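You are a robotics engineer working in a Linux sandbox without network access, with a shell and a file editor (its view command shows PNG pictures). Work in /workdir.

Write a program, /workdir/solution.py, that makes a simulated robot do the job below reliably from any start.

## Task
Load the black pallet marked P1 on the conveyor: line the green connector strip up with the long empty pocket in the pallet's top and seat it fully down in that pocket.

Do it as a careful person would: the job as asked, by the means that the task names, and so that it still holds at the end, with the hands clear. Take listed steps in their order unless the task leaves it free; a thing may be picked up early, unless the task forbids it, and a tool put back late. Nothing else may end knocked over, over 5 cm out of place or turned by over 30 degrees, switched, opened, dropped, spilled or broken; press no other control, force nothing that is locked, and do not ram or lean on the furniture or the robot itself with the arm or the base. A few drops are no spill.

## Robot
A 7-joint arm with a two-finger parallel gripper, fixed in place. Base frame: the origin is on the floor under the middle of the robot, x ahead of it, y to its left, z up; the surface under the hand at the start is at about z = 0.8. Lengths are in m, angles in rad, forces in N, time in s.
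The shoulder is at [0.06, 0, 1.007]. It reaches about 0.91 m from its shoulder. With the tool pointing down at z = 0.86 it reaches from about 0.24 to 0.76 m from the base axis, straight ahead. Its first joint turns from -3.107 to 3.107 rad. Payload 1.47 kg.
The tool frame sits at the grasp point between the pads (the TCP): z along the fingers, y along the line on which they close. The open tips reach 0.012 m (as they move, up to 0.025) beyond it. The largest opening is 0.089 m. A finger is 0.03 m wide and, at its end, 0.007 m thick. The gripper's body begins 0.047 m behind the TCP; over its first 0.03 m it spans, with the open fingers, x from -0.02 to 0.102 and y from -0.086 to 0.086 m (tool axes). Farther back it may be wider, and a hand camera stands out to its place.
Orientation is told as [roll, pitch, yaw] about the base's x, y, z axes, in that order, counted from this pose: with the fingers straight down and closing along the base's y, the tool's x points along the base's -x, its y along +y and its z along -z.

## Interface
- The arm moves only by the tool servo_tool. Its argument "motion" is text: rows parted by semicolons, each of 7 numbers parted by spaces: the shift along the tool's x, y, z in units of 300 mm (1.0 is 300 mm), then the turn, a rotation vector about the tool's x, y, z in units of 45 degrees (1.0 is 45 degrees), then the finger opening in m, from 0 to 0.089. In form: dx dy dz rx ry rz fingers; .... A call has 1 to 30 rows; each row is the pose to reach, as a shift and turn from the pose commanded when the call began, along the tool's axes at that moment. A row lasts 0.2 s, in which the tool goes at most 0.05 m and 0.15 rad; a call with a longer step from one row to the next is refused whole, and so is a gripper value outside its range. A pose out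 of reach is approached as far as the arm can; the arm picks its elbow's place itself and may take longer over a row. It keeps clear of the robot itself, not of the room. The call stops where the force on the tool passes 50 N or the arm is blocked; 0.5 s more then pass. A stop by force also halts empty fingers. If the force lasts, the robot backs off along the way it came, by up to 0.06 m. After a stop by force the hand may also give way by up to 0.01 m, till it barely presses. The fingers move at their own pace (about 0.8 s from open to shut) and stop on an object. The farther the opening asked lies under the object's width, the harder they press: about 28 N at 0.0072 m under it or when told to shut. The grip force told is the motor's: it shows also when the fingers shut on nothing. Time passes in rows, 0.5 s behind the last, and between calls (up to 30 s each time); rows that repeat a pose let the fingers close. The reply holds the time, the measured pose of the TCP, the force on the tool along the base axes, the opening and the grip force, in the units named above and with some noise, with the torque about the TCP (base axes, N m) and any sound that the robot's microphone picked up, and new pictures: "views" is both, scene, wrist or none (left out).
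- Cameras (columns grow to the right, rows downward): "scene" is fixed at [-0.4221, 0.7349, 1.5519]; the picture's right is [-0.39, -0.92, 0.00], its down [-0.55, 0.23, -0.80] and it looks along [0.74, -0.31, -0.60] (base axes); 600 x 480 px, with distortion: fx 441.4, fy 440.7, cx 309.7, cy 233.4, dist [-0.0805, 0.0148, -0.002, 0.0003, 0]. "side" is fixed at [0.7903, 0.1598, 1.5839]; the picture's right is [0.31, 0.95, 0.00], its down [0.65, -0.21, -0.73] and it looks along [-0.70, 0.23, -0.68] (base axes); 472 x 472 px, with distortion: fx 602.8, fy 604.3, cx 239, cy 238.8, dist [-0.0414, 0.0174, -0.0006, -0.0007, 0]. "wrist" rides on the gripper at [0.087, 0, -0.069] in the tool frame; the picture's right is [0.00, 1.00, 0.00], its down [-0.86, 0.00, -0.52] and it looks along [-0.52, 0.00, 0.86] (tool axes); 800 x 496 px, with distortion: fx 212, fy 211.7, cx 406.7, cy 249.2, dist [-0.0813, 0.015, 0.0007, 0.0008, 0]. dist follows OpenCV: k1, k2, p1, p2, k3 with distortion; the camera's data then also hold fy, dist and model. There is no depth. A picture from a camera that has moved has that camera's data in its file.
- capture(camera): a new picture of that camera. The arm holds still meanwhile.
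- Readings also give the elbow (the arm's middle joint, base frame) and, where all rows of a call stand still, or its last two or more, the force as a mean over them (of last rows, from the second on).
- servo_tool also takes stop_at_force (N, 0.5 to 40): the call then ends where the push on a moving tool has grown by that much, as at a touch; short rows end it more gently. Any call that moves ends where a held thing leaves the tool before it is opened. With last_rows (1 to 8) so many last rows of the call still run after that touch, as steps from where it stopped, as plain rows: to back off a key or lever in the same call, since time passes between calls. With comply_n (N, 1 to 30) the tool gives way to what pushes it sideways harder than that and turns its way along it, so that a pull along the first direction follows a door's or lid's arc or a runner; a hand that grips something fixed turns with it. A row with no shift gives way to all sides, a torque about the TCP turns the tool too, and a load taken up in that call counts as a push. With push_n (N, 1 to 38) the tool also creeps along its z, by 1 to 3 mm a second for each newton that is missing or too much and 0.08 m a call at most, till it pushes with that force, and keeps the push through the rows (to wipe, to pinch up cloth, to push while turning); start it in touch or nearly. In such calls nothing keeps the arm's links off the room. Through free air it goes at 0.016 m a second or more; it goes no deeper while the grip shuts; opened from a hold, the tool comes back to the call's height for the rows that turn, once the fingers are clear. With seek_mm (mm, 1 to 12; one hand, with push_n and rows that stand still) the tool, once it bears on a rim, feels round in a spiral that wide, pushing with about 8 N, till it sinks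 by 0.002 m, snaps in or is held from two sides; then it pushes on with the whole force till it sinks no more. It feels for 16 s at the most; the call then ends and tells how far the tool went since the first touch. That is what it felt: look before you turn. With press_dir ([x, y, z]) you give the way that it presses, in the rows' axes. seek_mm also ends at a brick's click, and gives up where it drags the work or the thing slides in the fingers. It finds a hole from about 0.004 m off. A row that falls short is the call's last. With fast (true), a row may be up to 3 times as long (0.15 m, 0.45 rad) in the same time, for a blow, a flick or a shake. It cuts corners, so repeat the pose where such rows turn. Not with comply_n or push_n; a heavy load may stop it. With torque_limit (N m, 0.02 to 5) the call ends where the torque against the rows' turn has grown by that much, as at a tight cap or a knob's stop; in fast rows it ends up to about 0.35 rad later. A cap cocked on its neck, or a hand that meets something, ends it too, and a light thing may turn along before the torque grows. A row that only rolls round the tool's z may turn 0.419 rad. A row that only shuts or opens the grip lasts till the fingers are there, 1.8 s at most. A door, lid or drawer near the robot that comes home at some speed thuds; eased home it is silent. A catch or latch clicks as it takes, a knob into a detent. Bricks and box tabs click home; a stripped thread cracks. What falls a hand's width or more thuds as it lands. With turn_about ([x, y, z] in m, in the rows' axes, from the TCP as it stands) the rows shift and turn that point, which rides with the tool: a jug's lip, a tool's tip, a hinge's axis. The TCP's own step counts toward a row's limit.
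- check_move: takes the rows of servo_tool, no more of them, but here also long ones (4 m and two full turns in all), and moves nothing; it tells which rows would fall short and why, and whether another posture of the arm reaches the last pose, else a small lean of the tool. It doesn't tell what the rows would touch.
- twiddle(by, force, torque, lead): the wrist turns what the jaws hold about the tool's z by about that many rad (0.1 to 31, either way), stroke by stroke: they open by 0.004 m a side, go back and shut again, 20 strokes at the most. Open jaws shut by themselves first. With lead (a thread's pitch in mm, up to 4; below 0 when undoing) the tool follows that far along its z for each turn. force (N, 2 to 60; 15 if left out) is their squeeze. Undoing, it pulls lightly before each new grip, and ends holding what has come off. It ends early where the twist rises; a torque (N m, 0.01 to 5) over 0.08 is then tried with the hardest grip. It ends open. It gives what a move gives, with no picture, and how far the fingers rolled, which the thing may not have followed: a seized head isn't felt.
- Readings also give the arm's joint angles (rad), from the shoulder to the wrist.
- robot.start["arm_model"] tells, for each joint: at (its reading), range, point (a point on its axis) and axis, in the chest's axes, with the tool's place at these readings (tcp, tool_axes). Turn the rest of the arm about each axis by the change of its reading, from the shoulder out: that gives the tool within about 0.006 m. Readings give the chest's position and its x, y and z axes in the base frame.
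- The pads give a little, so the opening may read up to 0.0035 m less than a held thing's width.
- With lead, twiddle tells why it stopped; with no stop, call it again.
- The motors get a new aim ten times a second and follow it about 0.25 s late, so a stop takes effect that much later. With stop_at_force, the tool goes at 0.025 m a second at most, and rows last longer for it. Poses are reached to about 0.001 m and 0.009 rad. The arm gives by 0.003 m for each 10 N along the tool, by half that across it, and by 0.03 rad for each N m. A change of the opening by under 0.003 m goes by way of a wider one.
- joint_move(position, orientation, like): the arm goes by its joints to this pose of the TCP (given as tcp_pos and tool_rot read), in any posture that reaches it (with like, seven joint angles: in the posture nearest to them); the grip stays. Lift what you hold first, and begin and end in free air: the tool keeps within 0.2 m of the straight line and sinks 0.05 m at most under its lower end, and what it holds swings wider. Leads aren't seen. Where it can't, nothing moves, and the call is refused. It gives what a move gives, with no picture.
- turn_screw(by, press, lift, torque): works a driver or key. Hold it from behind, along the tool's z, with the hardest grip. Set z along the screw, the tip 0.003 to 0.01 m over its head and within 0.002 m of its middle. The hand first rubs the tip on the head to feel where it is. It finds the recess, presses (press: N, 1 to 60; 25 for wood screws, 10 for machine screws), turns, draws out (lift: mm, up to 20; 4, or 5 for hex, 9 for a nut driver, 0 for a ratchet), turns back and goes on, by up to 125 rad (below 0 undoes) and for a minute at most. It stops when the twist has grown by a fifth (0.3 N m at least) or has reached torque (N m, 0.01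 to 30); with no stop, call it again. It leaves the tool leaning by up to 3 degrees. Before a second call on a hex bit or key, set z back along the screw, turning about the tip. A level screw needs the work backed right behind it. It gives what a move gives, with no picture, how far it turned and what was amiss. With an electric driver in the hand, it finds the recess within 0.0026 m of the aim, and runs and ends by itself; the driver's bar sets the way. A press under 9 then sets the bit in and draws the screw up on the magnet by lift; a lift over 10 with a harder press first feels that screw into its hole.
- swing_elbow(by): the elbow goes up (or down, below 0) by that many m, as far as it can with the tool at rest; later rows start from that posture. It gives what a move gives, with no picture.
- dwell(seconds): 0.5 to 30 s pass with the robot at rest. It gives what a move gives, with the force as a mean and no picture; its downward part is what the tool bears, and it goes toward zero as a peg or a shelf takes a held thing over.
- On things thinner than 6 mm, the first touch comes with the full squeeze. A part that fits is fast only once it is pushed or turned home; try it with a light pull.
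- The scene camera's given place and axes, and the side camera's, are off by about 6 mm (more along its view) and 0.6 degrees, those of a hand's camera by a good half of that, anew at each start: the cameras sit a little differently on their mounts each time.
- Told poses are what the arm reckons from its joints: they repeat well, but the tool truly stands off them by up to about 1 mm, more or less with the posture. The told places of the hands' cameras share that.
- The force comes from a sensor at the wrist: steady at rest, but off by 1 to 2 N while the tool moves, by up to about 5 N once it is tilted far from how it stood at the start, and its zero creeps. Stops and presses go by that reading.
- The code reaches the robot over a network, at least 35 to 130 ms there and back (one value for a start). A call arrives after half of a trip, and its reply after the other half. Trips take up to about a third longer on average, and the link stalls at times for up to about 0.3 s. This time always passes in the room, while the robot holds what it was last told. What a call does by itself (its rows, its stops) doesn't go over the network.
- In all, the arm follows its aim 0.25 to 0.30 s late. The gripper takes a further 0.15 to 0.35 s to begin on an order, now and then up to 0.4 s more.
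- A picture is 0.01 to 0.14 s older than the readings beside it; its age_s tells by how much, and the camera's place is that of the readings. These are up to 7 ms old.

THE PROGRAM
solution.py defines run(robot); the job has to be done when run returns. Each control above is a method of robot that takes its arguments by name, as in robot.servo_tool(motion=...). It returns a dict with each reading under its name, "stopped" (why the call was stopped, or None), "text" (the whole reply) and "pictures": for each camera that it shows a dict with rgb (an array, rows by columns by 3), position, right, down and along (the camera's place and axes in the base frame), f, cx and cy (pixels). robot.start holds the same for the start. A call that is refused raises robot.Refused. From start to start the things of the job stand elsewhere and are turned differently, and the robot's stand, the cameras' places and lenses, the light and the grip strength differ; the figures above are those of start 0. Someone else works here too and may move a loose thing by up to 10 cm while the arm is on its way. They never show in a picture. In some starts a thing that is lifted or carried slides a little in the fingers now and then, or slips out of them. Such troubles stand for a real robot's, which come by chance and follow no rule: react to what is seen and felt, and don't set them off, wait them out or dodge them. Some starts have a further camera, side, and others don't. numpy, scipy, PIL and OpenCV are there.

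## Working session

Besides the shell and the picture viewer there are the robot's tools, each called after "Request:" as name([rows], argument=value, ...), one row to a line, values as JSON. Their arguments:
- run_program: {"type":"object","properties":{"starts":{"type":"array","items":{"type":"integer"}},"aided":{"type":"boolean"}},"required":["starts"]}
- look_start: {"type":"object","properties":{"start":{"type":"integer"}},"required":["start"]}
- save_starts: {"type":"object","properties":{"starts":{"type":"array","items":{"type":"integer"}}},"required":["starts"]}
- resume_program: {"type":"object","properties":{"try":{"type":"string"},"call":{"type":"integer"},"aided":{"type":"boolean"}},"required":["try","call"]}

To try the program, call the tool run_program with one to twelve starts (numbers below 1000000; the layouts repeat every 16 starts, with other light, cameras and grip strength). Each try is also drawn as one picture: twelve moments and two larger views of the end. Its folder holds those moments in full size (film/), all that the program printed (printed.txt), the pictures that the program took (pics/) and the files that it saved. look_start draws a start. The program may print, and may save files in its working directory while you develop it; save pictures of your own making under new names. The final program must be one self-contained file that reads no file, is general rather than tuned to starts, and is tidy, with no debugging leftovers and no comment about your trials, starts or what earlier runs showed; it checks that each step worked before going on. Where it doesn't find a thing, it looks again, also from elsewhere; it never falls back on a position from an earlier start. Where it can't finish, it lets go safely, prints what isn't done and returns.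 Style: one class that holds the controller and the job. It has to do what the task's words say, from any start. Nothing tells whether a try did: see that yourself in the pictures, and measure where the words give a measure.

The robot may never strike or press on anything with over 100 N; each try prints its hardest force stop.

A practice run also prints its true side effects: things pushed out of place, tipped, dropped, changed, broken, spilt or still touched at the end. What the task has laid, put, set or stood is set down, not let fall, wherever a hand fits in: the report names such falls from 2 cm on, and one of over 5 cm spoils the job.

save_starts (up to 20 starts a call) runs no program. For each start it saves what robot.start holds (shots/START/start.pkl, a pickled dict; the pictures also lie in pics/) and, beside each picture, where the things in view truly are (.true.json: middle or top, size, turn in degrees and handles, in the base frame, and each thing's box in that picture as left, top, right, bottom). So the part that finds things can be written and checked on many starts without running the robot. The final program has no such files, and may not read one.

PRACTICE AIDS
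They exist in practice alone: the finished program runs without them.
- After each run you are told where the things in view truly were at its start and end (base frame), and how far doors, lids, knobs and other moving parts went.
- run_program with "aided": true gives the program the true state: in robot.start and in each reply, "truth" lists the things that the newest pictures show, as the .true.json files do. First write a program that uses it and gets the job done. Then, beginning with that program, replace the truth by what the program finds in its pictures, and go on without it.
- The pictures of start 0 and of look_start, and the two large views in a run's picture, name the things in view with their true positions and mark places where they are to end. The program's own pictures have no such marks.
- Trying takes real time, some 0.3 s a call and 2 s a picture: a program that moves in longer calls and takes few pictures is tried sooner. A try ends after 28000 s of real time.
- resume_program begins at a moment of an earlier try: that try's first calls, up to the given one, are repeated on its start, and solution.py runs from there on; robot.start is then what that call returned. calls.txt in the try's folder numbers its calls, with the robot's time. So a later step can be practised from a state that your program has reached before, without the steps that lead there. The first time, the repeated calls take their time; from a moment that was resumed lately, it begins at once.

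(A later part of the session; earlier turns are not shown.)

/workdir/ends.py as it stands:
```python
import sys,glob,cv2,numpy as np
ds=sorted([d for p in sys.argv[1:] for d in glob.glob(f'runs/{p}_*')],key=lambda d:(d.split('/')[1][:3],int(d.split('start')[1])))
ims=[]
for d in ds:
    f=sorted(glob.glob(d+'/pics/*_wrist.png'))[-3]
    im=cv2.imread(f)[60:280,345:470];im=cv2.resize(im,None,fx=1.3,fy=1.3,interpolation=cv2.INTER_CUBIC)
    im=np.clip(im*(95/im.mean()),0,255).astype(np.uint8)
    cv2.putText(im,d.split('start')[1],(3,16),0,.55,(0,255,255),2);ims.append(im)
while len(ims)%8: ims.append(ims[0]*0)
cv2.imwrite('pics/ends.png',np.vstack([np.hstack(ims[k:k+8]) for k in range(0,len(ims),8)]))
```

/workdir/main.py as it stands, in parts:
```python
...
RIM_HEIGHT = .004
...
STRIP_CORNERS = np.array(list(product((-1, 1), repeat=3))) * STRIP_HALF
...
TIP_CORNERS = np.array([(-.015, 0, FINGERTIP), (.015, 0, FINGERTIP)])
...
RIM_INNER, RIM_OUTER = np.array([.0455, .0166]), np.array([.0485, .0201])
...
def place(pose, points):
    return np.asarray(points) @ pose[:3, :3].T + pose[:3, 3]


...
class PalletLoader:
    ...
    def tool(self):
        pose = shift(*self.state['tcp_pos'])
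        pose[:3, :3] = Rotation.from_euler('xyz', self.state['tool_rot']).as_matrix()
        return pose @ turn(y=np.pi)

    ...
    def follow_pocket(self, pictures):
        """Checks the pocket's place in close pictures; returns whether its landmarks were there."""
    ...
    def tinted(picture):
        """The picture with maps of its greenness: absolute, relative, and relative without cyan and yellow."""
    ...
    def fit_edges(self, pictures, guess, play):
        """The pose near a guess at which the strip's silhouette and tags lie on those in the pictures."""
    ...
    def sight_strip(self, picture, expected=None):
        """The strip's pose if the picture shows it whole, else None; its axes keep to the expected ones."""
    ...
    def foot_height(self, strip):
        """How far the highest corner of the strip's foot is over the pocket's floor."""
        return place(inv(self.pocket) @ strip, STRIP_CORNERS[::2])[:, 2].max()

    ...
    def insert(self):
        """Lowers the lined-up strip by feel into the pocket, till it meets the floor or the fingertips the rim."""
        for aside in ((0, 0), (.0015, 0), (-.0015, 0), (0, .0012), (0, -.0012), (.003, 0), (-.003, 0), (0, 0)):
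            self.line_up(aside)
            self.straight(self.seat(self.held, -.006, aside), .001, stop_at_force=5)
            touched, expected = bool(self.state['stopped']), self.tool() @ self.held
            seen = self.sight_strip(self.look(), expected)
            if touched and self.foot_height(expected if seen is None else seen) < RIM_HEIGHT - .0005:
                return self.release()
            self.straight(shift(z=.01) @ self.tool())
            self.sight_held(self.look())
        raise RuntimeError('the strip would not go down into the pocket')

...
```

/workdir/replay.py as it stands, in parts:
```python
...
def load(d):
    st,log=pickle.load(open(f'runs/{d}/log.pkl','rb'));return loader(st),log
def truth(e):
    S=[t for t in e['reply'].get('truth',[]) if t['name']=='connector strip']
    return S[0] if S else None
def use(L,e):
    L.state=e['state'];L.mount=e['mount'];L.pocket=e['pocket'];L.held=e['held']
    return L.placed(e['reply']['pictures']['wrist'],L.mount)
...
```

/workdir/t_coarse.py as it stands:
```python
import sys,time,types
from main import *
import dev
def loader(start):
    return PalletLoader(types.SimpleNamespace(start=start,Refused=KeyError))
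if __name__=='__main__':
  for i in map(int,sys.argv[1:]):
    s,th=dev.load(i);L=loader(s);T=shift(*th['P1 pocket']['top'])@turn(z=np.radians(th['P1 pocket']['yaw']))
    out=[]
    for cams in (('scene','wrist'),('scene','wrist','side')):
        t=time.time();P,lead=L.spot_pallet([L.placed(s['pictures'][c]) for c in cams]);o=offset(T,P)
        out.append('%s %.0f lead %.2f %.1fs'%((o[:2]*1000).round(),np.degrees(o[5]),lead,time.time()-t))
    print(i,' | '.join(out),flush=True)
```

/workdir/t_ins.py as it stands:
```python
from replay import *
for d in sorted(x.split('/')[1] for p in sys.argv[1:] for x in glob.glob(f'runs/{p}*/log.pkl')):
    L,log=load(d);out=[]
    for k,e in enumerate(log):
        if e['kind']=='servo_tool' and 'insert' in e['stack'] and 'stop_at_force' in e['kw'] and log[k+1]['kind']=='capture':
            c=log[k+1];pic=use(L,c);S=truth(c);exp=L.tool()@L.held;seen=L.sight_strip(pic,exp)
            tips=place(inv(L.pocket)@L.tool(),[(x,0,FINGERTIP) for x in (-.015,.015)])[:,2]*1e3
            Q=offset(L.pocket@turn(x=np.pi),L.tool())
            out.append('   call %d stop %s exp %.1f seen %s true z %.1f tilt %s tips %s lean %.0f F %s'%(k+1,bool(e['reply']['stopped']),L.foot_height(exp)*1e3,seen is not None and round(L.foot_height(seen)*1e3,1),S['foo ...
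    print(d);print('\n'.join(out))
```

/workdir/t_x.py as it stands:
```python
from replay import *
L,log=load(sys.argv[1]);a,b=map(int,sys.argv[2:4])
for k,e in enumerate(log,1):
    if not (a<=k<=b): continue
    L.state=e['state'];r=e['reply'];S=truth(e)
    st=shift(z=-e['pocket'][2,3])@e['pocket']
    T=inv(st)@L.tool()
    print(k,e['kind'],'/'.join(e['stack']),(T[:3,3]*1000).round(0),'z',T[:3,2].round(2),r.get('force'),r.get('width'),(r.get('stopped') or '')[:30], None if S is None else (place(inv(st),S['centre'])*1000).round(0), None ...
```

Request:
run_program(starts=[321,320,326], aided=true)

```text
start 321: the program ran to its end; ended at 150 s after 92 calls; force stops 0; side effects: none; picture: runs/021_start321/film.png
truly, at the start (base frame, m): connector strip middle [0.163, 0.752, 0.807], turned -10.0 degrees; P1 pocket top [0.374, 0.528, 0.98], turned 45.0 degrees; left end switch plunger middle [0.218, 0.383, 0.954], slid to -0.0 (shut 0.0, open 0.004)
truly, at the end (base frame, m): connector strip middle [0.373, 0.527, 0.987], turned -135.0 degrees; P1 pocket top [0.374, 0.528, 0.98], turned 45.0 degrees; left end switch plunger middle [0.218, 0.383, 0.954], slid to -0.0 (shut 0.0, open 0.004); workpiece pallet middle [0.363, 0.528, 0.959], turned 45.0 degrees; press lever middle [0.531, 0.226, 1.114], turned to -0.0 degrees (shut 0.0, open 100.0)
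truly, parts that move: left end switch plunger slides from 0 (shut) to 4 (open) mm: -0 at the start, -0 to -0 on the way, -0 at the end; press lever turns from 0 (shut) to 100 (open) degrees: -0 at the start, -0 to -0 on the way, -0 at the end; press ram slides from 0 (shut) to 52 (open) mm: 0 at the start, 0 to 0 on the way, 0 at the end; tester lid turns from 0 (shut) to 100 (open) degrees: -0 at the start, -0 to -0 on the way, -0 at the end; test button slides from 0 (shut) to 4 (open) mm: -0 at the start, -0 to -0 on the way, -0 at the end
Done: the strip is seated in P1.

start 320: the program ran to its end; ended at 100 s after 64 calls; force stops 0; side effects: none; picture: runs/021_start320/film.png
truly, at the start (base frame, m): connector strip middle [0.054, 0.659, 0.807], turned -63.0 degrees; P1 pocket top [0.444, 0.386, 0.98], turned 45.0 degrees
truly, at the end (base frame, m): connector strip middle [0.445, 0.386, 0.987], turned -135.0 degrees; P1 pocket top [0.444, 0.386, 0.98], turned 45.0 degrees; left end switch plunger middle [0.289, 0.242, 0.954], slid to -0.0 (shut 0.0, open 0.004); workpiece pallet middle [0.434, 0.386, 0.959], turned 45.0 degrees; press lever middle [0.602, 0.084, 1.114], turned to -0.0 degrees (shut 0.0, open 100.0)
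truly, parts that move: press lever turns from 0 (shut) to 100 (open) degrees: -0 at the start, -0 to -0 on the way, -0 at the end; press ram slides from 0 (shut) to 52 (open) mm: 0 at the start, 0 to 0 on the way, 0 at the end; tester lid turns from 0 (shut) to 100 (open) degrees: -0 at the start, -0 to -0 on the way, -0 at the end; left end switch plunger slides from 0 (shut) to 4 (open) mm: -0 at the start, -0 to -0 on the way, -0 at the end; test button slides from 0 (shut) to 4 (open) mm: -0 at the start, -0 to -0 on the way, -0 at the end
Setback: the strip was not between the fingers.
Done: the strip is seated in P1.

start 326: the program ran to its end; ended at 89 s after 52 calls; force stops 0; side effects: none; picture: runs/021_start326/film.png
truly, at the start (base frame, m): connector strip middle [0.163, 0.642, 0.807], turned -44.0 degrees; P1 pocket top [0.338, 0.492, 0.98], turned 45.0 degrees; workpiece pallet middle [0.328, 0.492, 0.959], turned 45.0 degrees; press lever middle [0.496, 0.19, 1.114], turned to -0.0 degrees (shut 0.0, open 100.0); press ram middle [0.491, 0.138, 0.995], slid to 0.0 (shut 0.0, open 0.052)
truly, at the end (base frame, m): connector strip middle [0.338, 0.492, 0.987], turned -135.0 degrees; P1 pocket top [0.338, 0.493, 0.98], turned 45.0 degrees; left end switch plunger middle [0.182, 0.348, 0.954], slid to -0.0 (shut 0.0, open 0.004); workpiece pallet middle [0.328, 0.492, 0.959], turned 45.0 degrees; press lever middle [0.496, 0.19, 1.114], turned to -0.0 degrees (shut 0.0, open 100.0)
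truly, parts that move: press lever turns from 0 (shut) to 100 (open) degrees: -0 at the start, -0 to -0 on the way, -0 at the end; press ram slides from 0 (shut) to 52 (open) mm: 0 at the start, 0 to 0 on the way, 0 at the end; tester lid turns from 0 (shut) to 100 (open) degrees: -0 at the start, -0 to -0 on the way, -0 at the end; left end switch plunger slides from 0 (shut) to 4 (open) mm: -0 at the start, -0 to -0 on the way, -0 at the end; test button slides from 0 (shut) to 4 (open) mm: -0 at the start, -0 to -0 on the way, -0 at the end
Done: the strip is seated in P1.
```

```bash
cd /workdir && for r in 021_start321 021_start320 021_start326; do cut -c1-170 runs/$r/trace.txt; echo; done; python t_x.py 021_start321 18 66; python t_ins.py 021
```

```text
find_pallet calls 2-17 t 40 -> True strip [0.0073 0.3099 0.807 ] yaw -54.6 tilt 0 q [ 1.   0.2 -0.1  1.8  0.4  1.1 -0.1]
find_strip calls 18-18 t 40 ->  strip [0.0073 0.3099 0.807 ] yaw -54.6 tilt 0 q [ 1.   0.2 -0.1  1.8  0.4  1.1 -0.1]
 slide calls 21-24 t 57 -> None strip [0.0068 0.3821 0.807 ] yaw -52.6 tilt 0 q [ 1.4  0.9  0.1  1.  -0.1  0.9  0.1]
find_strip calls 27-27 t 60 ->  strip [0.0068 0.3821 0.807 ] yaw -52.6 tilt 0 q [ 1.4  0.8  0.1  1.1 -0.1  1.   0.1]
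 slide calls 30-34 t 75 -> None strip [-0.065  0.325  0.807] yaw -52.6 tilt 0 q [ 1.9  0.6 -0.4  1.7 -0.4  0.5  1.1]
find_strip calls 37-37 t 78 ->  strip [-0.065  0.325  0.807] yaw -52.6 tilt 0 q [ 1.9  0.6 -0.4  1.7 -0.4  0.5  1.1]
 slide calls 40-44 t 92 -> None strip [-0.1339  0.268   0.807 ] yaw -51.6 tilt 0 q [ 1.8  0.5 -0.3  1.6 -0.2  0.9  1.3]
find_strip calls 47-47 t 95 ->  strip [-0.1339  0.268   0.807 ] yaw -51.6 tilt 0 q [ 1.9  0.5 -0.3  1.6 -0.2  1.   1.3]
 pick calls 50-54 t 107 -> None strip [-0.1339  0.268   0.867 ] yaw -51.6 tilt 0 q [ 1.3  0.6  0.3  1.5 -0.2  1.1 -1.4]
carry calls 56-59 t 117 -> None strip [-0.0076  0.0015  1.014 ] yaw 0.4 tilt 1 q [ 1.2  0.4 -0.2  1.3  0.1  1.4  0.2]
insert calls 60-82 t 137 -> None strip [-0.0012  0.0023  0.987 ] yaw 0.4 tilt 0 q [ 1.2  0.5 -0.3  1.3  0.1  1.4  0.2]
find_strip calls 85-85 t 140 ->  strip [-0.0012  0.0023  0.987 ] yaw 0.4 tilt 0 q [ 1.2  0.5 -0.3  1.2  0.1  1.5  0.2]
seated calls 86-91 t 147 -> True strip [-0.0012  0.0023  0.987 ] yaw 0.4 tilt 0 q [ 1.1  0.4 -0.2  1.4  0.1  1.4 -0.6]

find_pallet calls 2-17 t 40 -> True strip [-0.0808  0.469   0.807 ] yaw 71.7 tilt 0 q [ 0.9  0.  -0.3  1.9  0.5  1.2 -0.3]
find_strip calls 18-18 t 40 ->  strip [-0.0808  0.469   0.807 ] yaw 71.7 tilt 0 q [ 0.9  0.  -0.3  1.9  0.5  1.2 -0.3]
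 pick calls 21-24 t 55 -> RAISE the strip was not between the fingers strip [-0.0896  0.5305  0.807 ] yaw 76.7 tilt 0 q [ 1.5  0.7  0.1  1.3 -0.1  1.2 -0.4]
find_strip calls 25-25 t 55 ->  strip [-0.0896  0.5305  0.807 ] yaw 76.7 tilt 0 q [ 1.5  0.7  0.1  1.3 -0.1  1.2 -0.4]
 pick calls 28-32 t 63 -> None strip [-0.0904  0.5298  0.867 ] yaw 77.7 tilt 0 q [ 1.6  0.9  0.1  1.  -0.1  1.3 -0.5]
carry calls 34-37 t 72 -> None strip [-0.0054 -0.0009  1.012 ] yaw -0.3 tilt 0 q [ 1.1  0.2 -0.3  1.6  0.1  1.3 -0. ]
insert calls 38-54 t 86 -> None strip [ 0.0002 -0.001   0.987 ] yaw -0.3 tilt 0 q [ 1.1  0.2 -0.3  1.6  0.1  1.3 -0. ]
find_strip calls 57-57 t 89 ->  strip [ 0.0002 -0.001   0.987 ] yaw -0.3 tilt 0 q [ 1.1  0.2 -0.3  1.6  0.1  1.4 -0. ]
seated calls 58-63 t 97 -> True strip [ 0.0002 -0.001   0.987 ] yaw -0.3 tilt 0 q [ 0.9  0.1 -0.2  1.7  0.   1.3 -0.9]

find_pallet calls 2-18 t 41 -> True strip [-0.0205  0.2304  0.807 ] yaw -88.6 tilt 0 q [ 0.7 -0.   0.2  2.   0.4  1.  -0. ]
find_strip calls 19-21 t 48 ->  strip [-0.0205  0.2304  0.807 ] yaw -88.6 tilt 0 q [ 1.3  0.4  0.3  1.3 -0.1  1.5  0.8]
 pick calls 24-28 t 58 -> None strip [-0.0198  0.2311  0.867 ] yaw -87.6 tilt 0 q [ 1.   0.7  0.5  1.3 -0.4  1.2 -0.8]
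carry calls 30-33 t 68 -> None strip [-0.0053 -0.0008  1.013 ] yaw -0.6 tilt 0 q [ 0.9  0.2  0.2  1.5 -0.   1.4  0.3]
insert calls 34-42 t 76 -> None strip [-0.0011  0.0007  0.987 ] yaw 0.4 tilt 0 q [ 0.9  0.3  0.2  1.5 -0.   1.4  0.3]
find_strip calls 45-45 t 79 ->  strip [-0.0011  0.0007  0.987 ] yaw 0.4 tilt 0 q [ 0.9  0.3  0.2  1.5 -0.   1.4  0.3]
seated calls 46-51 t 86 -> True strip [-0.0011  0.0007  0.987 ] yaw 0.4 tilt 0 q [ 0.8  0.2  0.3  1.6 -0.   1.3 -0.5]

18 capture find_strip [ -44.   -9. 1030.] z [ 0.14  0.39 -0.91] None None  [  7. 310. 807.] -10.0
19 servo_tool fetch/travel [  6. 304. 902.] z [ 0.24  0.17 -0.96] [-0.2, -0.1, -0.1] 0.0458  [  7. 310. 807.] -10.0
20 capture fetch [  6. 304. 902.] z [ 0.24  0.17 -0.96] None None  [  7. 310. 807.] -10.0
21 servo_tool fetch/slide/set_fingers [  6. 304. 902.] z [ 0.24  0.17 -0.96] [0.2, 0.0, -0.6] 0.0  [  7. 310. 807.] -10.0
22 servo_tool fetch/slide/straight [ 14. 311. 849.] z [ 0.24  0.17 -0.95] [-0.1, -0.1, 0.0] 0.0  [  7. 382. 807.] -8.0
23 servo_tool fetch/slide/straight [ 15. 311. 839.] z [ 0.24  0.17 -0.96] [0.4, -0.4, -0.4] 0.0  [  7. 382. 807.] -8.0
24 servo_tool fetch/slide/straight [  5. 304. 896.] z [ 0.24  0.18 -0.96] [-0.2, 0.0, -0.7] 0.0  [  7. 382. 807.] -8.0
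25 servo_tool set_fingers [  5. 305. 897.] z [ 0.24  0.18 -0.96] [0.0, -0.2, -0.2] 0.0455  [  7. 382. 807.] -8.0
26 servo_tool straight [ -1. 301. 916.] z [ 0.24  0.18 -0.96] [-0.1, 0.0, 0.0] 0.0455  [  7. 382. 807.] -8.0
27 capture find_strip [ -1. 301. 916.] z [ 0.24  0.18 -0.96] None None  [  7. 382. 807.] -8.0
28 servo_tool fetch/travel [-15. 378. 897.] z [ 0.56  0.06 -0.83] [0.3, -0.6, -0.2] 0.0455  [  7. 382. 807.] -8.0
29 capture fetch [-15. 378. 897.] z [ 0.56  0.06 -0.83] None None  [  7. 382. 807.] -8.0
30 servo_tool fetch/slide/set_fingers [-15. 377. 897.] z [ 0.56  0.06 -0.83] [0.2, -0.4, -0.2] 0.0  [  7. 382. 807.] -8.0
31 servo_tool fetch/slide/straight [  8. 379. 848.] z [ 0.56  0.06 -0.83] [-0.2, -0.2, 0.1] 0.0  [  7. 382. 807.] -8.0
32 servo_tool fetch/slide/straight [  8. 379. 844.] z [ 0.56  0.06 -0.83] [0.2, -0.5, 0.8] 0.0 stopped in row 3: the force on [  7. 383. 807.] -8.0
33 servo_tool fetch/slide/straight [-61. 324. 843.] z [ 0.57  0.07 -0.82] [0.2, 2.1, 5.3] 0.0  [-60. 329. 807.] -7.0
34 servo_tool fetch/slide/straight [-85. 320. 890.] z [ 0.56  0.06 -0.83] [0.2, 0.0, -0.2] 0.0  [-65. 325. 807.] -8.0
35 servo_tool set_fingers [-84. 320. 891.] z [ 0.56  0.06 -0.83] [0.2, -0.1, -0.2] 0.0458  [-65. 325. 807.] -8.0
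36 servo_tool straight [-96. 319. 907.] z [ 0.56  0.06 -0.83] [0.1, 0.0, 0.0] 0.0458  [-65. 325. 807.] -8.0
37 capture find_strip [-96. 319. 907.] z [ 0.56  0.06 -0.83] None None  [-65. 325. 807.] -8.0
38 servo_tool fetch/travel [-67. 324. 902.] z [ 0.27 -0.11 -0.96] [0.2, 0.0, -0.3] 0.0458  [-65. 325. 807.] -8.0
39 capture fetch [-67. 324. 902.] z [ 0.27 -0.11 -0.96] None None  [-65. 325. 807.] -8.0
40 servo_tool fetch/slide/set_fingers [-67. 324. 902.] z [ 0.27 -0.11 -0.96] [-0.1, -0.1, -0.1] 0.0  [-65. 325. 807.] -8.0
41 servo_tool fetch/slide/straight [-57. 319. 848.] z [ 0.28 -0.12 -0.95] [0.4, -0.4, 0.2] 0.0  [-65. 325. 807.] -8.0
42 servo_tool fetch/slide/straight [-57. 319. 842.] z [ 0.27 -0.12 -0.96] [0.0, -0.6, 0.5] 0.0 stopped in row 4: the force on [-65. 325. 807.] -7.0
43 servo_tool fetch/slide/straight [-125.  264.  842.] z [ 0.28 -0.11 -0.95] [-0.1, 2.3, 5.5] 0.0  [-132.  270.  807.] -6.0
44 servo_tool fetch/slide/straight [-138.  268.  896.] z [ 0.27 -0.12 -0.96] [-0.2, -0.1, 0.0] 0.0  [-134.  268.  807.] -7.0
45 servo_tool set_fingers [-138.  267.  896.] z [ 0.27 -0.12 -0.96] [-0.1, -0.4, 0.2] 0.0455  [-134.  268.  807.] -7.0
46 servo_tool straight [-143.  270.  914.] z [ 0.27 -0.12 -0.96] [0.0, -0.4, -0.1] 0.0455  [-134.  268.  807.] -7.0
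47 capture find_strip [-143.  270.  914.] z [ 0.27 -0.12 -0.96] None None  [-134.  268.  807.] -7.0
48 servo_tool fetch/travel [-125.  256.  888.] z [-0. -0. -1.] [-0.3, -0.2, -0.1] 0.0455  [-134.  268.  807.] -7.0
49 capture fetch [-125.  256.  888.] z [-0. -0. -1.] None None  [-134.  268.  807.] -7.0
50 servo_tool fetch/pick/straight [-126.  256.  848.] z [ 0. -0. -1.] [0.1, -0.2, 0.2] 0.0455  [-134.  268.  807.] -7.0
51 servo_tool fetch/pick/straight [-126.  257.  827.] z [-0.01  0.01 -1.  ] [0.1, -0.1, -0.3] 0.0455  [-134.  268.  807.] -7.0
52 capture fetch/pick [-126.  257.  827.] z [-0.01  0.01 -1.  ] None None  [-134.  268.  807.] -7.0
53 servo_tool fetch/pick/set_fingers [-126.  257.  827.] z [-0.01  0.01 -1.  ] [-0.1, 0.1, 0.3] 0.0301  [-135.  269.  807.] -7.0
54 servo_tool fetch/pick/straight [-126.  257.  887.] z [-0.01  0.01 -1.  ] [-0.2, -0.3, -0.5] 0.0301  [-134.  268.  867.] -7.0
55 capture  [-126.  257.  887.] z [-0.01  0.01 -1.  ] None None  [-134.  268.  867.] -7.0
56 servo_tool carry/travel [-71. 200. 889.] z [ 0.01 -0.   -1.  ] [0.2, 0.0, -0.5] 0.0301  [-60. 202. 869.] -135.0
57 capture carry [-71. 200. 889.] z [ 0.01 -0.   -1.  ] None None  [-60. 202. 869.] -135.0
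58 servo_tool carry/travel [ -18.   -1. 1034.] z [ 0.01 -0.   -1.  ] [0.0, 0.1, -0.6] 0.0301  [  -8.    2. 1014.] -135.0
59 capture carry [ -18.   -1. 1034.] z [ 0.01 -0.   -1.  ] None None  [  -8.    2. 1014.] -135.0
60 servo_tool insert/straight [ -11.    0. 1024.] z [-0.01  0.01 -1.  ] [0.1, 0.3, -0.3] 0.0301  [  -1.    3. 1005.] -135.0
61 servo_tool insert/straight [ -11.    0. 1016.] z [-0.01  0.01 -1.  ] [0.1, -0.1, -0.5] 0.0301  [  0.   2. 996.] -135.0
62 capture insert [ -11.    0. 1016.] z [-0.01  0.01 -1.  ] None None  [  0.   2. 996.] -135.0
63 servo_tool insert/straight [ -11.    0. 1010.] z [-0.    0.01 -1.  ] [0.1, -0.1, 0.0] 0.0301 stopped in row 11: the force o [  0.   2. 990.] -135.0
64 capture insert [ -11.    0. 1010.] z [-0.    0.01 -1.  ] None None  [  0.   2. 990.] -135.0
65 servo_tool insert/straight [ -12.    0. 1019.] z [-0.    0.01 -1.  ] [0.0, -0.1, -0.5] 0.0301  [  -1.    2. 1000.] -135.0
66 capture insert [ -12.    0. 1019.] z [-0.    0.01 -1.  ] None None  [  -1.    2. 1000.] -135.0
021_start320
   call 51 stop True exp 2.7 seen 2.3 true z 2.0 tilt 1 tips [3.9 3.6] lean -1 F [-0.1, -0.4, 0.7]
021_start321
   call 63 stop True exp 2.8 seen 3.6 true z 3.0 tilt 0 tips [5.8 5.8] lean -0 F [0.1, -0.1, 0.0]
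   call 73 stop True exp 4.0 seen 3.8 true z 3.0 tilt 1 tips [6.2 6.2] lean 0 F [-0.3, -0.1, 0.7]
   call 79 stop True exp 3.0 seen 3.5 true z 3.0 tilt 0 tips [6.1 6. ] lean -0 F [-0.1, -0.1, 0.0]
021_start326
   call 39 stop True exp 2.4 seen 2.7 true z 2.0 tilt 0 tips [3.9 3.9] lean -0 F [-0.1, -0.4, 0.3]
```

```bash
cd /workdir && python - <<'EOF'
s=open('main.py').read()
def rep(a,b,n=1):
    global s
    assert s.count(a)==n,(a,s.count(a));s=s.replace(a,b)
rep('''            if touched and self.foot_height(expected if seen is None else seen) < RIM_HEIGHT - .0005:
''','''            foot = self.foot_height(expected if seen is None else seen)
            tips = place(inv(self.pocket) @ self.tool(), TIP_CORNERS)[:, 2].min()
            if touched and (foot < RIM_HEIGHT - .001 or tips < RIM_HEIGHT + .0025):
''')
open('main.py','w').write(s)
EOF
python -m py_compile main.py && cp main.py main_v6.py && cp main.py solution.py; cat > t_seat.py <<'EOF'
from replay import *
for d in sorted(x.split('/')[1] for p in sys.argv[1:] for x in glob.glob(f'runs/{p}*/log.pkl')):
    L,log=load(d);seat=[]
    for k,e in enumerate(log,1):
        if e['kind']=='capture' and 'seated' in e['stack']:
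            seat.append(L.tinted(use(L,e)));S=truth(e)
            if len(seat)==3:
                L.follow_pocket(seat);E=L.sight_strip(seat[0])
                if E is not None:
                    E=L.fit_edges(seat,E,[.005,.005,.005,.1,.1,.1]);F=place(inv(L.pocket)@E,STRIP_CORNERS[::2])
                    print(d,k,'foot %.1f'%(L.foot_height(E)*1e3),'out',((abs(F[:,:2])-RIM_INNER).max(0)*1e3).round(1),'true z',S['centre'][2],'tilt',S['tilt'],flush=True)
                seat=[]
    del L,log
EOF
python t_seat.py 021 018 017 016
```

```text
016_start106 58 foot -0.3 out [-1.2 -0.4] true z 0.987 tilt 0
016_start111 64 foot 0.1 out [-1.2 -1.4] true z 0.987 tilt 0
016_start209 77 foot -0.0 out [-1.3 -1.3] true z 0.987 tilt 0
016_start211 48 foot 0.3 out [-1.  -0.8] true z 0.987 tilt 0
016_start50 57 foot 0.1 out [-1.1 -1.3] true z 0.987 tilt 0
016_start52 60 foot 0.2 out [-0.8 -1.4] true z 0.987 tilt 0
016_start61 99 foot 3.9 out [ 0.9 -0.9] true z 0.99 tilt 3
016_start61 125 foot 0.1 out [-0.5 -1.3] true z 0.987 tilt 0
016_start96 71 foot 0.1 out [-0.9 -1.2] true z 0.987 tilt 0
017_start224 83 foot 0.0 out [-1.2 -1.5] true z 0.987 tilt 0
017_start224 128 foot 0.9 out [-1.2 -1. ] true z 0.987 tilt 0
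017_start224 148 foot 1.1 out [-1.2 -1.2] true z 0.987 tilt 0
017_start224 228 foot 0.2 out [-0.8 -1.5] true z 0.987 tilt 0
017_start226 116 foot 0.2 out [-1.3 -1.3] true z 0.987 tilt 0
017_start226 140 foot 4.8 out [-1.2  2.7] true z 0.99 tilt 10
017_start226 169 foot 0.2 out [-1.3 -1.3] true z 0.987 tilt 0
017_start226 189 foot 0.1 out [-1.2 -0.4] true z 0.987 tilt 0
017_start226 290 foot 0.7 out [-1.2 -0.6] true z 0.987 tilt 0
017_start227 131 foot -0.2 out [-0.4 -1.2] true z 0.987 tilt 0
017_start227 202 foot -0.1 out [-1.3 -1.2] true z 0.987 tilt 0
017_start227 270 foot -0.5 out [-1.2 -0.9] true z 0.987 tilt 0
017_start230 93 foot 0.8 out [-1.4 -0.7] true z 0.987 tilt 0
017_start230 145 foot 0.1 out [-0.9 -1.3] true z 0.987 tilt 0
017_start230 165 foot 0.6 out [-1.2 -0.2] true z 0.987 tilt 0
017_start230 263 foot 0.7 out [-1.3 -1.5] true z 0.987 tilt 0
017_start231 88 foot 0.0 out [-1.3 -1.4] true z 0.987 tilt 0
017_start231 108 foot 0.1 out [-1.4 -1.1] true z 0.987 tilt 0
017_start231 201 foot 0.2 out [-1.2 -0.7] true z 0.987 tilt 0
017_start231 221 foot -0.1 out [-1.2 -1.1] true z 0.987 tilt 0
017_start231 316 foot -0.1 out [-1.  -1.2] true z 0.987 tilt 0
017_start237 63 foot -0.5 out [-0.7 -1.3] true z 0.987 tilt 0
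017_start237 103 foot -0.8 out [-0.7 -1.4] true z 0.987 tilt 0
017_start237 201 foot 0.2 out [ 0.2 -0.8] true z 0.987 tilt 0
017_start239 91 foot -0.1 out [-1.2 -1. ] true z 0.987 tilt 0
017_start239 232 foot 0.1 out [-1.  -1.3] true z 0.987 tilt 0
017_start239 256 foot 4.2 out [ 2.6 -1.1] true z 0.99 tilt 3
017_start239 274 foot 4.4 out [6.2 0. ] true z 0.99 tilt 3
017_start239 298 foot 0.3 out [-1.4 -1.5] true z 0.987 tilt 0
017_start61 157 foot -0.2 out [-1.1 -1.1] true z 0.987 tilt 0
017_start61 241 foot -0.3 out [-1.3 -1.4] true z 0.987 tilt 0
017_start61 370 foot -0.0 out [-1.2 -0.7] true z 0.987 tilt 0
018_start240 65 foot -0.4 out [-0.6 -1.3] true z 0.987 tilt 0
018_start240 110 foot -0.0 out [-1.1 -1.1] true z 0.987 tilt 0
018_start240 156 foot 0.5 out [-1.2 -1.2] true z 0.987 tilt 0
018_start243 63 foot 0.2 out [-1.1 -1.2] true z 0.987 tilt 0
018_start243 109 foot 0.5 out [-1.4 -1.4] true z 0.987 tilt 0
018_start243 155 foot 0.7 out [-1.3 -1. ] true z 0.987 tilt 0
018_start246 65 foot -0.0 out [-1.1 -0.9] true z 0.987 tilt 0
018_start246 112 foot -0.2 out [-1.5 -1.4] true z 0.987 tilt 0
018_start246 179 foot 0.1 out [ 0. -0.] true z 0.987 tilt 0
018_start253 70 foot 0.4 out [-1.2 -0.7] true z 0.987 tilt 0
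018_start253 116 foot 0.4 out [-1.2 -1.1] true z 0.987 tilt 0
018_start253 166 foot 0.4 out [-1.3 -0.8] true z 0.987 tilt 0
021_start320 63 foot -0.4 out [-1.4 -1.2] true z 0.987 tilt 0
021_start321 91 foot 0.1 out [-0.2 -0.9] true z 0.987 tilt 0
021_start326 51 foot 0.8 out [-1.2 -1.4] true z 0.987 tilt 0
```

Request:
run_program(starts=[328,329,330,331,332,333,334,335,336,337,338,339])

```text
start 328: the program ran to its end; ended at 101 s after 68 calls; force stops 0; side effects: none; picture: runs/022_start328/film.png
truly, at the start (base frame, m): connector strip middle [0.128, 0.579, 0.807], turned -38.0 degrees; P1 pocket top [0.374, 0.457, 0.98], turned 45.0 degrees; left end switch plunger middle [0.218, 0.312, 0.954], slid to -0.0 (shut 0.0, open 0.004); workpiece pallet middle [0.364, 0.457, 0.959], turned 45.0 degrees
truly, at the end (base frame, m): connector strip middle [0.374, 0.458, 0.987], turned -135.0 degrees; P1 pocket top [0.374, 0.457, 0.98], turned 45.0 degrees; left end switch plunger middle [0.218, 0.312, 0.954], slid to -0.0 (shut 0.0, open 0.004); workpiece pallet middle [0.364, 0.457, 0.959], turned 45.0 degrees; press lever middle [0.531, 0.155, 1.114], turned to -0.0 degrees (shut 0.0, open 100.0)
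truly, parts that move: left end switch plunger slides from 0 (shut) to 4 (open) mm: -0 at the start, -0 to -0 on the way, -0 at the end; press lever turns from 0 (shut) to 100 (open) degrees: -0 at the start, -0 to -0 on the way, -0 at the end; press ram slides from 0 (shut) to 52 (open) mm: 0 at the start, 0 to 0 on the way, 0 at the end; tester lid turns from 0 (shut) to 100 (open) degrees: -0 at the start, -0 to -0 on the way, -0 at the end; test button slides from 0 (shut) to 4 (open) mm: -0 at the start, -0 to -0 on the way, -0 at the end
Setback: the strip slipped out of the fingers.
Done: the strip is seated in P1.

start 329: the program ran to its end; ended at 83 s after 49 calls; force stops 0; side effects: none; picture: runs/022_start329/film.png
truly, at the start (base frame, m): connector strip middle [0.151, 0.399, 0.807], turned 111.0 degrees; P1 pocket top [0.48, 0.351, 0.98], turned 45.0 degrees; press lever middle [0.637, 0.049, 1.114], turned to -0.0 degrees (shut 0.0, open 100.0); workpiece pallet middle [0.47, 0.351, 0.959], turned 45.0 degrees; press ram middle [0.633, -0.004, 0.995], slid to 0.0 (shut 0.0, open 0.052)
truly, at the end (base frame, m): connector strip middle [0.481, 0.352, 0.987], turned 45.0 degrees; P1 pocket top [0.48, 0.351, 0.98], turned 45.0 degrees; left end switch plunger middle [0.324, 0.206, 0.954], slid to -0.0 (shut 0.0, open 0.004); workpiece pallet middle [0.47, 0.351, 0.959], turned 45.0 degrees; press lever middle [0.637, 0.049, 1.114], turned to -0.0 degrees (shut 0.0, open 100.0)
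truly, parts that move: press lever turns from 0 (shut) to 100 (open) degrees: -0 at the start, -0 to -0 on the way, -0 at the end; press ram slides from 0 (shut) to 52 (open) mm: 0 at the start, 0 to 0 on the way, 0 at the end; tester lid turns from 0 (shut) to 100 (open) degrees: -0 at the start, -0 to -0 on the way, -0 at the end; left end switch plunger slides from 0 (shut) to 4 (open) mm: -0 at the start, -0 to -0 on the way, -0 at the end; test button slides from 0 (shut) to 4 (open) mm: -0 at the start, -0 to -0 on the way, -0 at the end
Done: the strip is seated in P1.

start 330: the program ran to its end; ended at 90 s after 52 calls; force stops 0; side effects: none; picture: runs/022_start330/film.png
truly, at the start (base frame, m): connector strip middle [-0.005, 0.795, 0.807], turned 138.0 degrees; P1 pocket top [0.48, 0.422, 0.98], turned 45.0 degrees
truly, at the end (base frame, m): connector strip middle [0.48, 0.422, 0.987], turned 44.0 degrees; P1 pocket top [0.48, 0.422, 0.98], turned 45.0 degrees; left end switch plunger middle [0.324, 0.277, 0.954], slid to -0.0 (shut 0.0, open 0.004); workpiece pallet middle [0.47, 0.421, 0.959], turned 45.0 degrees; press lever middle [0.637, 0.119, 1.114], turned to -0.0 degrees (shut 0.0, open 100.0)
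truly, parts that move: press lever turns from 0 (shut) to 100 (open) degrees: -0 at the start, -0 to -0 on the way, -0 at the end; press ram slides from 0 (shut) to 52 (open) mm: 0 at the start, 0 to 0 on the way, 0 at the end; tester lid turns from 0 (shut) to 100 (open) degrees: -0 at the start, -0 to -0 on the way, -0 at the end; left end switch plunger slides from 0 (shut) to 4 (open) mm: -0 at the start, -0 to -0 on the way, -0 at the end; test button slides from 0 (shut) to 4 (open) mm: -0 at the start, -0 to -0 on the way, -0 at the end
Done: the strip is seated in P1.

start 331: the program ran to its end; ended at 120 s after 73 calls; force stops 0; side effects: none; picture: runs/022_start331/film.png
truly, at the start (base frame, m): connector strip middle [0.0, 0.747, 0.807], turned -4.0 degrees; P1 pocket top [0.338, 0.492, 0.98], turned 45.0 degrees; workpiece pallet middle [0.328, 0.492, 0.959], turned 45.0 degrees; press lever middle [0.496, 0.19, 1.114], turned to -0.0 degrees (shut 0.0, open 100.0); press ram middle [0.491, 0.138, 0.995], slid to 0.0 (shut 0.0, open 0.052)
truly, at the end (base frame, m): connector strip middle [0.338, 0.493, 0.987], turned 45.0 degrees; P1 pocket top [0.338, 0.492, 0.98], turned 45.0 degrees; left end switch plunger middle [0.183, 0.348, 0.954], slid to -0.0 (shut 0.0, open 0.004); workpiece pallet middle [0.328, 0.492, 0.959], turned 45.0 degrees; press lever middle [0.496, 0.19, 1.114], turned to -0.0 degrees (shut 0.0, open 100.0)
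truly, parts that move: press lever turns from 0 (shut) to 100 (open) degrees: -0 at the start, -0 to -0 on the way, -0 at the end; press ram slides from 0 (shut) to 52 (open) mm: 0 at the start, 0 to 0 on the way, 0 at the end; tester lid turns from 0 (shut) to 100 (open) degrees: -0 at the start, -0 to -0 on the way, -0 at the end; left end switch plunger slides from 0 (shut) to 4 (open) mm: -0 at the start, -0 to -0 on the way, -0 at the end; test button slides from 0 (shut) to 4 (open) mm: -0 at the start, -0 to -0 on the way, -0 at the end
Done: the strip is seated in P1.

start 332: the program ran to its end; ended at 79 s after 47 calls; force stops 0; side effects: none; picture: runs/022_start332/film.png
truly, at the start (base frame, m): connector strip middle [0.048, 0.597, 0.807], turned -159.0 degrees; P1 pocket top [0.338, 0.492, 0.98], turned 45.0 degrees; press lever middle [0.496, 0.19, 1.114], turned to -0.0 degrees (shut 0.0, open 100.0); left end switch plunger middle [0.183, 0.348, 0.954], slid to -0.0 (shut 0.0, open 0.004); press ram middle [0.491, 0.138, 0.995], slid to 0.0 (shut 0.0, open 0.052); workpiece pallet middle [0.328, 0.492, 0.959], turned 45.0 degrees
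truly, at the end (base frame, m): connector strip middle [0.338, 0.493, 0.987], turned -135.0 degrees; P1 pocket top [0.338, 0.492, 0.98], turned 45.0 degrees; left end switch plunger middle [0.183, 0.348, 0.954], slid to -0.0 (shut 0.0, open 0.004); workpiece pallet middle [0.328, 0.492, 0.959], turned 45.0 degrees; press lever middle [0.496, 0.19, 1.114], turned to -0.0 degrees (shut 0.0, open 100.0)
truly, parts that move: press lever turns from 0 (shut) to 100 (open) degrees: -0 at the start, -0 to -0 on the way, -0 at the end; left end switch plunger slides from 0 (shut) to 4 (open) mm: -0 at the start, -0 to -0 on the way, -0 at the end; press ram slides from 0 (shut) to 52 (open) mm: 0 at the start, 0 to 0 on the way, 0 at the end; tester lid turns from 0 (shut) to 100 (open) degrees: -0 at the start, -0 to -0 on the way, -0 at the end; test button slides from 0 (shut) to 4 (open) mm: -0 at the start, -0 to -0 on the way, -0 at the end
Done: the strip is seated in P1.

start 333: the program ran to its end; ended at 94 s after 53 calls; force stops 0; side effects: none; picture: runs/022_start333/film.png
truly, at the start (base frame, m): connector strip middle [0.571, 0.431, 0.807], turned -24.0 degrees; P1 pocket top [0.538, 0.109, 0.98], turned 0.0 degrees; left end switch plunger middle [0.325, 0.117, 0.954], slid to -0.0 (shut 0.0, open 0.004); press lever middle [0.435, -0.216, 1.114], turned to -0.0 degrees (shut 0.0, open 100.0); workpiece pallet middle [0.53, 0.116, 0.959], turned 0.0 degrees; press ram middle [0.395, -0.25, 0.995], slid to 0.0 (shut 0.0, open 0.052)
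truly, at the end (base frame, m): connector strip middle [0.537, 0.109, 0.987], turned -180.0 degrees; P1 pocket top [0.538, 0.109, 0.98], turned 0.0 degrees; left end switch plunger middle [0.325, 0.117, 0.954], slid to -0.0 (shut 0.0, open 0.004); workpiece pallet middle [0.53, 0.116, 0.959], turned 0.0 degrees; press lever middle [0.435, -0.216, 1.114], turned to -0.0 degrees (shut 0.0, open 100.0)
truly, parts that move: left end switch plunger slides from 0 (shut) to 4 (open) mm: -0 at the start, -0 to -0 on the way, -0 at the end; press lever turns from 0 (shut) to 100 (open) degrees: -0 at the start, -0 to -0 on the way, -0 at the end; press ram slides from 0 (shut) to 52 (open) mm: 0 at the start, 0 to 0 on the way, 0 at the end; tester lid turns from 0 (shut) to 100 (open) degrees: -0 at the start, -0 to -0 on the way, -0 at the end; test button slides from 0 (shut) to 4 (open) mm: -0 at the start, -0 to -0 on the way, -0 at the end
Done: the strip is seated in P1.

start 334: the program ran to its end; ended at 85 s after 54 calls; force stops 0; side effects: none; picture: runs/022_start334/film.png
truly, at the start (base frame, m): connector strip middle [0.313, 0.537, 0.807], turned 128.0 degrees; P1 pocket top [0.48, 0.422, 0.98], turned 45.0 degrees; press lever middle [0.637, 0.119, 1.114], turned to -0.0 degrees (shut 0.0, open 100.0); press ram middle [0.633, 0.067, 0.995], slid to 0.0 (shut 0.0, open 0.052)
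truly, at the end (base frame, m): connector strip middle [0.479, 0.422, 0.987], turned 45.0 degrees; P1 pocket top [0.48, 0.422, 0.98], turned 45.0 degrees; left end switch plunger middle [0.324, 0.277, 0.954], slid to -0.0 (shut 0.0, open 0.004); workpiece pallet middle [0.47, 0.421, 0.959], turned 45.0 degrees; press lever middle [0.637, 0.119, 1.114], turned to -0.0 degrees (shut 0.0, open 100.0)
truly, parts that move: press lever turns from 0 (shut) to 100 (open) degrees: -0 at the start, -0 to -0 on the way, -0 at the end; press ram slides from 0 (shut) to 52 (open) mm: 0 at the start, 0 to 0 on the way, 0 at the end; tester lid turns from 0 (shut) to 100 (open) degrees: -0 at the start, -0 to -0 on the way, -0 at the end; left end switch plunger slides from 0 (shut) to 4 (open) mm: -0 at the start, -0 to -0 on the way, -0 at the end; test button slides from 0 (shut) to 4 (open) mm: -0 at the start, -0 to -0 on the way, -0 at the end
Done: the strip is seated in P1.

start 335: the program ran to its end; ended at 126 s after 71 calls; force stops 0; side effects: none; picture: runs/022_start335/film.png
truly, at the start (base frame, m): connector strip middle [0.164, 0.443, 0.807], turned 128.0 degrees; P1 pocket top [0.445, 0.528, 0.98], turned 45.0 degrees; press lever middle [0.602, 0.225, 1.114], turned to -0.0 degrees (shut 0.0, open 100.0); press ram middle [0.598, 0.173, 0.995], slid to 0.0 (shut 0.0, open 0.052)
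truly, at the end (base frame, m): connector strip middle [0.444, 0.528, 0.987], turned 45.0 degrees; P1 pocket top [0.445, 0.528, 0.98], turned 45.0 degrees; left end switch plunger middle [0.289, 0.383, 0.954], slid to -0.0 (shut 0.0, open 0.004); workpiece pallet middle [0.434, 0.527, 0.959], turned 45.0 degrees; press lever middle [0.602, 0.225, 1.114], turned to -0.0 degrees (shut 0.0, open 100.0)
truly, parts that move: press lever turns from 0 (shut) to 100 (open) degrees: -0 at the start, -0 to -0 on the way, -0 at the end; press ram slides from 0 (shut) to 52 (open) mm: 0 at the start, 0 to 0 on the way, 0 at the end; tester lid turns from 0 (shut) to 100 (open) degrees: -0 at the start, -0 to -0 on the way, -0 at the end; left end switch plunger slides from 0 (shut) to 4 (open) mm: -0 at the start, -0 to -0 on the way, -0 at the end; test button slides from 0 (shut) to 4 (open) mm: -0 at the start, -0 to -0 on the way, -0 at the end
Done: the strip is seated in P1.

start 336: the program ran to its end; ended at 97 s after 62 calls; force stops 0; side effects: none; picture: runs/022_start336/film.png
truly, at the start (base frame, m): connector strip middle [0.054, 0.659, 0.807], turned -63.0 degrees; P1 pocket top [0.444, 0.386, 0.98], turned 45.0 degrees; left end switch plunger middle [0.289, 0.242, 0.954], slid to -0.0 (shut 0.0, open 0.004); workpiece pallet middle [0.434, 0.386, 0.959], turned 45.0 degrees; press lever middle [0.602, 0.084, 1.114], turned to -0.0 degrees (shut 0.0, open 100.0); press ram middle [0.598, 0.032, 0.995], slid to 0.0 (shut 0.0, open 0.052)
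truly, at the end (base frame, m): connector strip middle [0.445, 0.387, 0.987], turned -135.0 degrees; P1 pocket top [0.444, 0.386, 0.98], turned 45.0 degrees; left end switch plunger middle [0.289, 0.242, 0.954], slid to -0.0 (shut 0.0, open 0.004); workpiece pallet middle [0.434, 0.386, 0.959], turned 45.0 degrees; press lever middle [0.602, 0.084, 1.114], turned to -0.0 degrees (shut 0.0, open 100.0)
truly, parts that move: left end switch plunger slides from 0 (shut) to 4 (open) mm: -0 at the start, -0 to -0 on the way, -0 at the end; press lever turns from 0 (shut) to 100 (open) degrees: -0 at the start, -0 to -0 on the way, -0 at the end; press ram slides from 0 (shut) to 52 (open) mm: 0 at the start, 0 to 0 on the way, 0 at the end; tester lid turns from 0 (shut) to 100 (open) degrees: -0 at the start, -0 to -0 on the way, -0 at the end; test button slides from 0 (shut) to 4 (open) mm: -0 at the start, -0 to -0 on the way, -0 at the end
Setback: the strip slipped out of the fingers.
Done: the strip is seated in P1.

start 337: the program ran to its end; ended at 103 s after 63 calls; force stops 0; side effects: none; picture: runs/022_start337/film.png
truly, at the start (base frame, m): connector strip middle [0.163, 0.752, 0.807], turned -10.0 degrees; P1 pocket top [0.374, 0.528, 0.98], turned 45.0 degrees; press lever middle [0.531, 0.225, 1.114], turned to -0.0 degrees (shut 0.0, open 100.0); press ram middle [0.527, 0.173, 0.995], slid to 0.0 (shut 0.0, open 0.052); workpiece pallet middle [0.364, 0.527, 0.959], turned 45.0 degrees
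truly, at the end (base frame, m): connector strip middle [0.374, 0.528, 0.987], turned 45.0 degrees; P1 pocket top [0.374, 0.528, 0.98], turned 45.0 degrees; left end switch plunger middle [0.218, 0.383, 0.954], slid to -0.0 (shut 0.0, open 0.004); workpiece pallet middle [0.364, 0.527, 0.959], turned 45.0 degrees; press lever middle [0.531, 0.225, 1.114], turned to -0.0 degrees (shut 0.0, open 100.0)
truly, parts that move: press lever turns from 0 (shut) to 100 (open) degrees: -0 at the start, -0 to -0 on the way, -0 at the end; press ram slides from 0 (shut) to 52 (open) mm: 0 at the start, 0 to 0 on the way, 0 at the end; tester lid turns from 0 (shut) to 100 (open) degrees: -0 at the start, -0 to -0 on the way, -0 at the end; left end switch plunger slides from 0 (shut) to 4 (open) mm: -0 at the start, -0 to -0 on the way, -0 at the end; test button slides from 0 (shut) to 4 (open) mm: -0 at the start, -0 to -0 on the way, -0 at the end
Done: the strip is seated in P1.

start 338: the program ran to its end; ended at 108 s after 60 calls; force stops 0; side effects: none; picture: runs/022_start338/film.png
truly, at the start (base frame, m): connector strip middle [0.629, 0.047, 0.807], turned -100.0 degrees; P1 pocket top [0.588, -0.341, 0.98], turned 0.0 degrees; workpiece pallet middle [0.58, -0.334, 0.959], turned 0.0 degrees; press lever middle [0.485, -0.666, 1.114], turned to -0.0 degrees (shut 0.0, open 100.0)
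truly, at the end (base frame, m): connector strip middle [0.587, -0.341, 0.987], turned -180.0 degrees; P1 pocket top [0.588, -0.341, 0.98], turned 0.0 degrees; left end switch plunger middle [0.375, -0.333, 0.954], slid to -0.0 (shut 0.0, open 0.004); workpiece pallet middle [0.58, -0.334, 0.959], turned 0.0 degrees; press lever middle [0.485, -0.666, 1.114], turned to -0.0 degrees (shut 0.0, open 100.0)
truly, parts that move: press lever turns from 0 (shut) to 100 (open) degrees: -0 at the start, -0 to -0 on the way, -0 at the end; press ram slides from 0 (shut) to 52 (open) mm: 0 at the start, 0 to 0 on the way, 0 at the end; tester lid turns from 0 (shut) to 100 (open) degrees: -0 at the start, -0 to -0 on the way, -0 at the end; left end switch plunger slides from 0 (shut) to 4 (open) mm: -0 at the start, -0 to -0 on the way, -0 at the end; test button slides from 0 (shut) to 4 (open) mm: -0 at the start, -0 to -0 on the way, -0 at the end
Done: the strip is seated in P1.

start 339: the program ran to its end; ended at 79 s after 46 calls; force stops 0; side effects: none; picture: runs/022_start339/film.png
truly, at the start (base frame, m): connector strip middle [0.163, 0.611, 0.807], turned -13.0 degrees; P1 pocket top [0.445, 0.528, 0.98], turned 45.0 degrees
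truly, at the end (base frame, m): connector strip middle [0.445, 0.528, 0.987], turned 45.0 degrees; P1 pocket top [0.445, 0.528, 0.98], turned 45.0 degrees; left end switch plunger middle [0.289, 0.383, 0.954], slid to -0.0 (shut 0.0, open 0.004); workpiece pallet middle [0.434, 0.527, 0.959], turned 45.0 degrees; press lever middle [0.602, 0.225, 1.114], turned to -0.0 degrees (shut 0.0, open 100.0)
truly, parts that move: press lever turns from 0 (shut) to 100 (open) degrees: -0 at the start, -0 to -0 on the way, -0 at the end; press ram slides from 0 (shut) to 52 (open) mm: 0 at the start, 0 to 0 on the way, 0 at the end; tester lid turns from 0 (shut) to 100 (open) degrees: -0 at the start, -0 to -0 on the way, -0 at the end; left end switch plunger slides from 0 (shut) to 4 (open) mm: -0 at the start, -0 to -0 on the way, -0 at the end; test button slides from 0 (shut) to 4 (open) mm: -0 at the start, -0 to -0 on the way, -0 at the end
Done: the strip is seated in P1.
```

```bash
cd /workdir && python ends.py 019 022 && python -c "
from PIL import Image;print(Image.open('/workdir/pics/ends.png').size)"
```

```text
(1296, 858)
```

View /workdir/pics/ends.png

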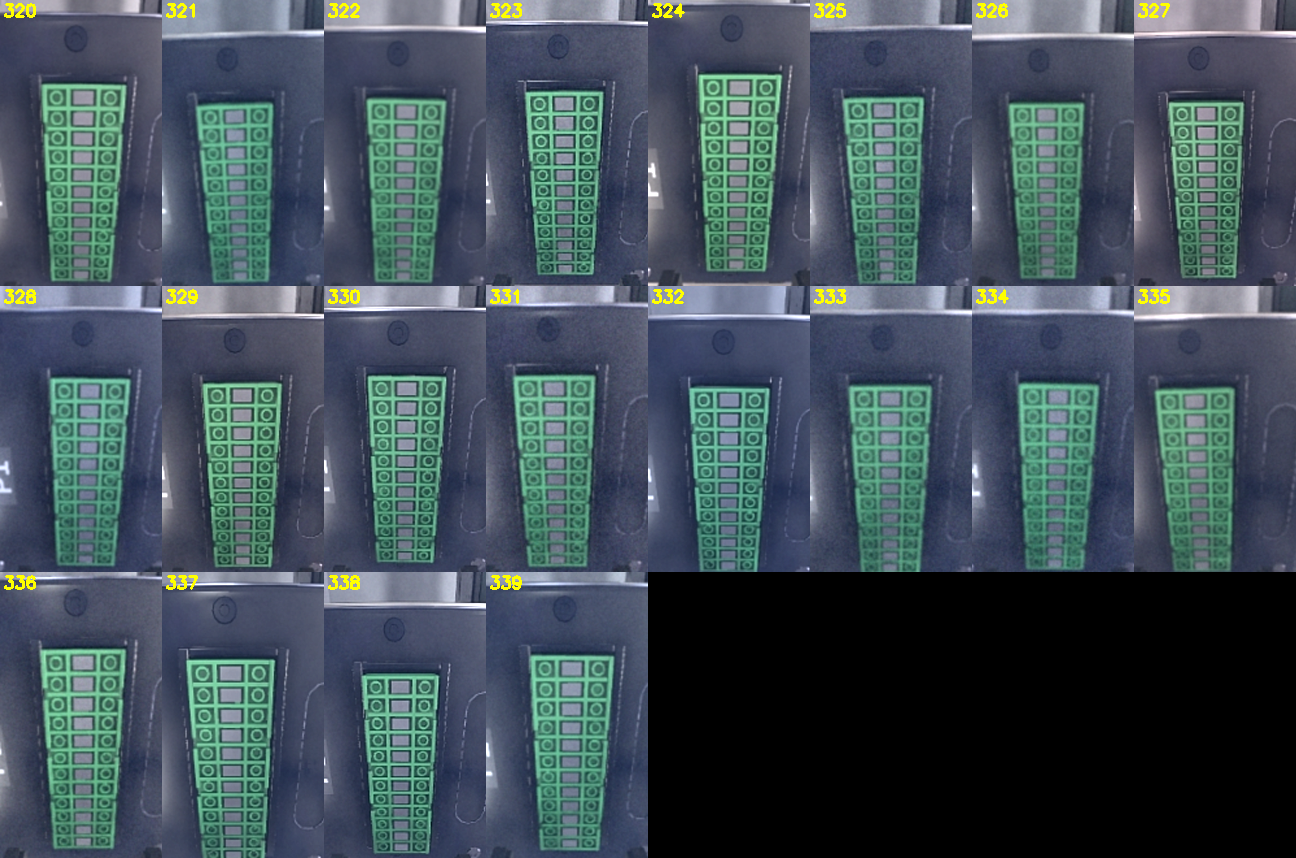

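```bash
cd /workdir && cat main.py tracer.py > solution.py
```

```text
(no output)
```

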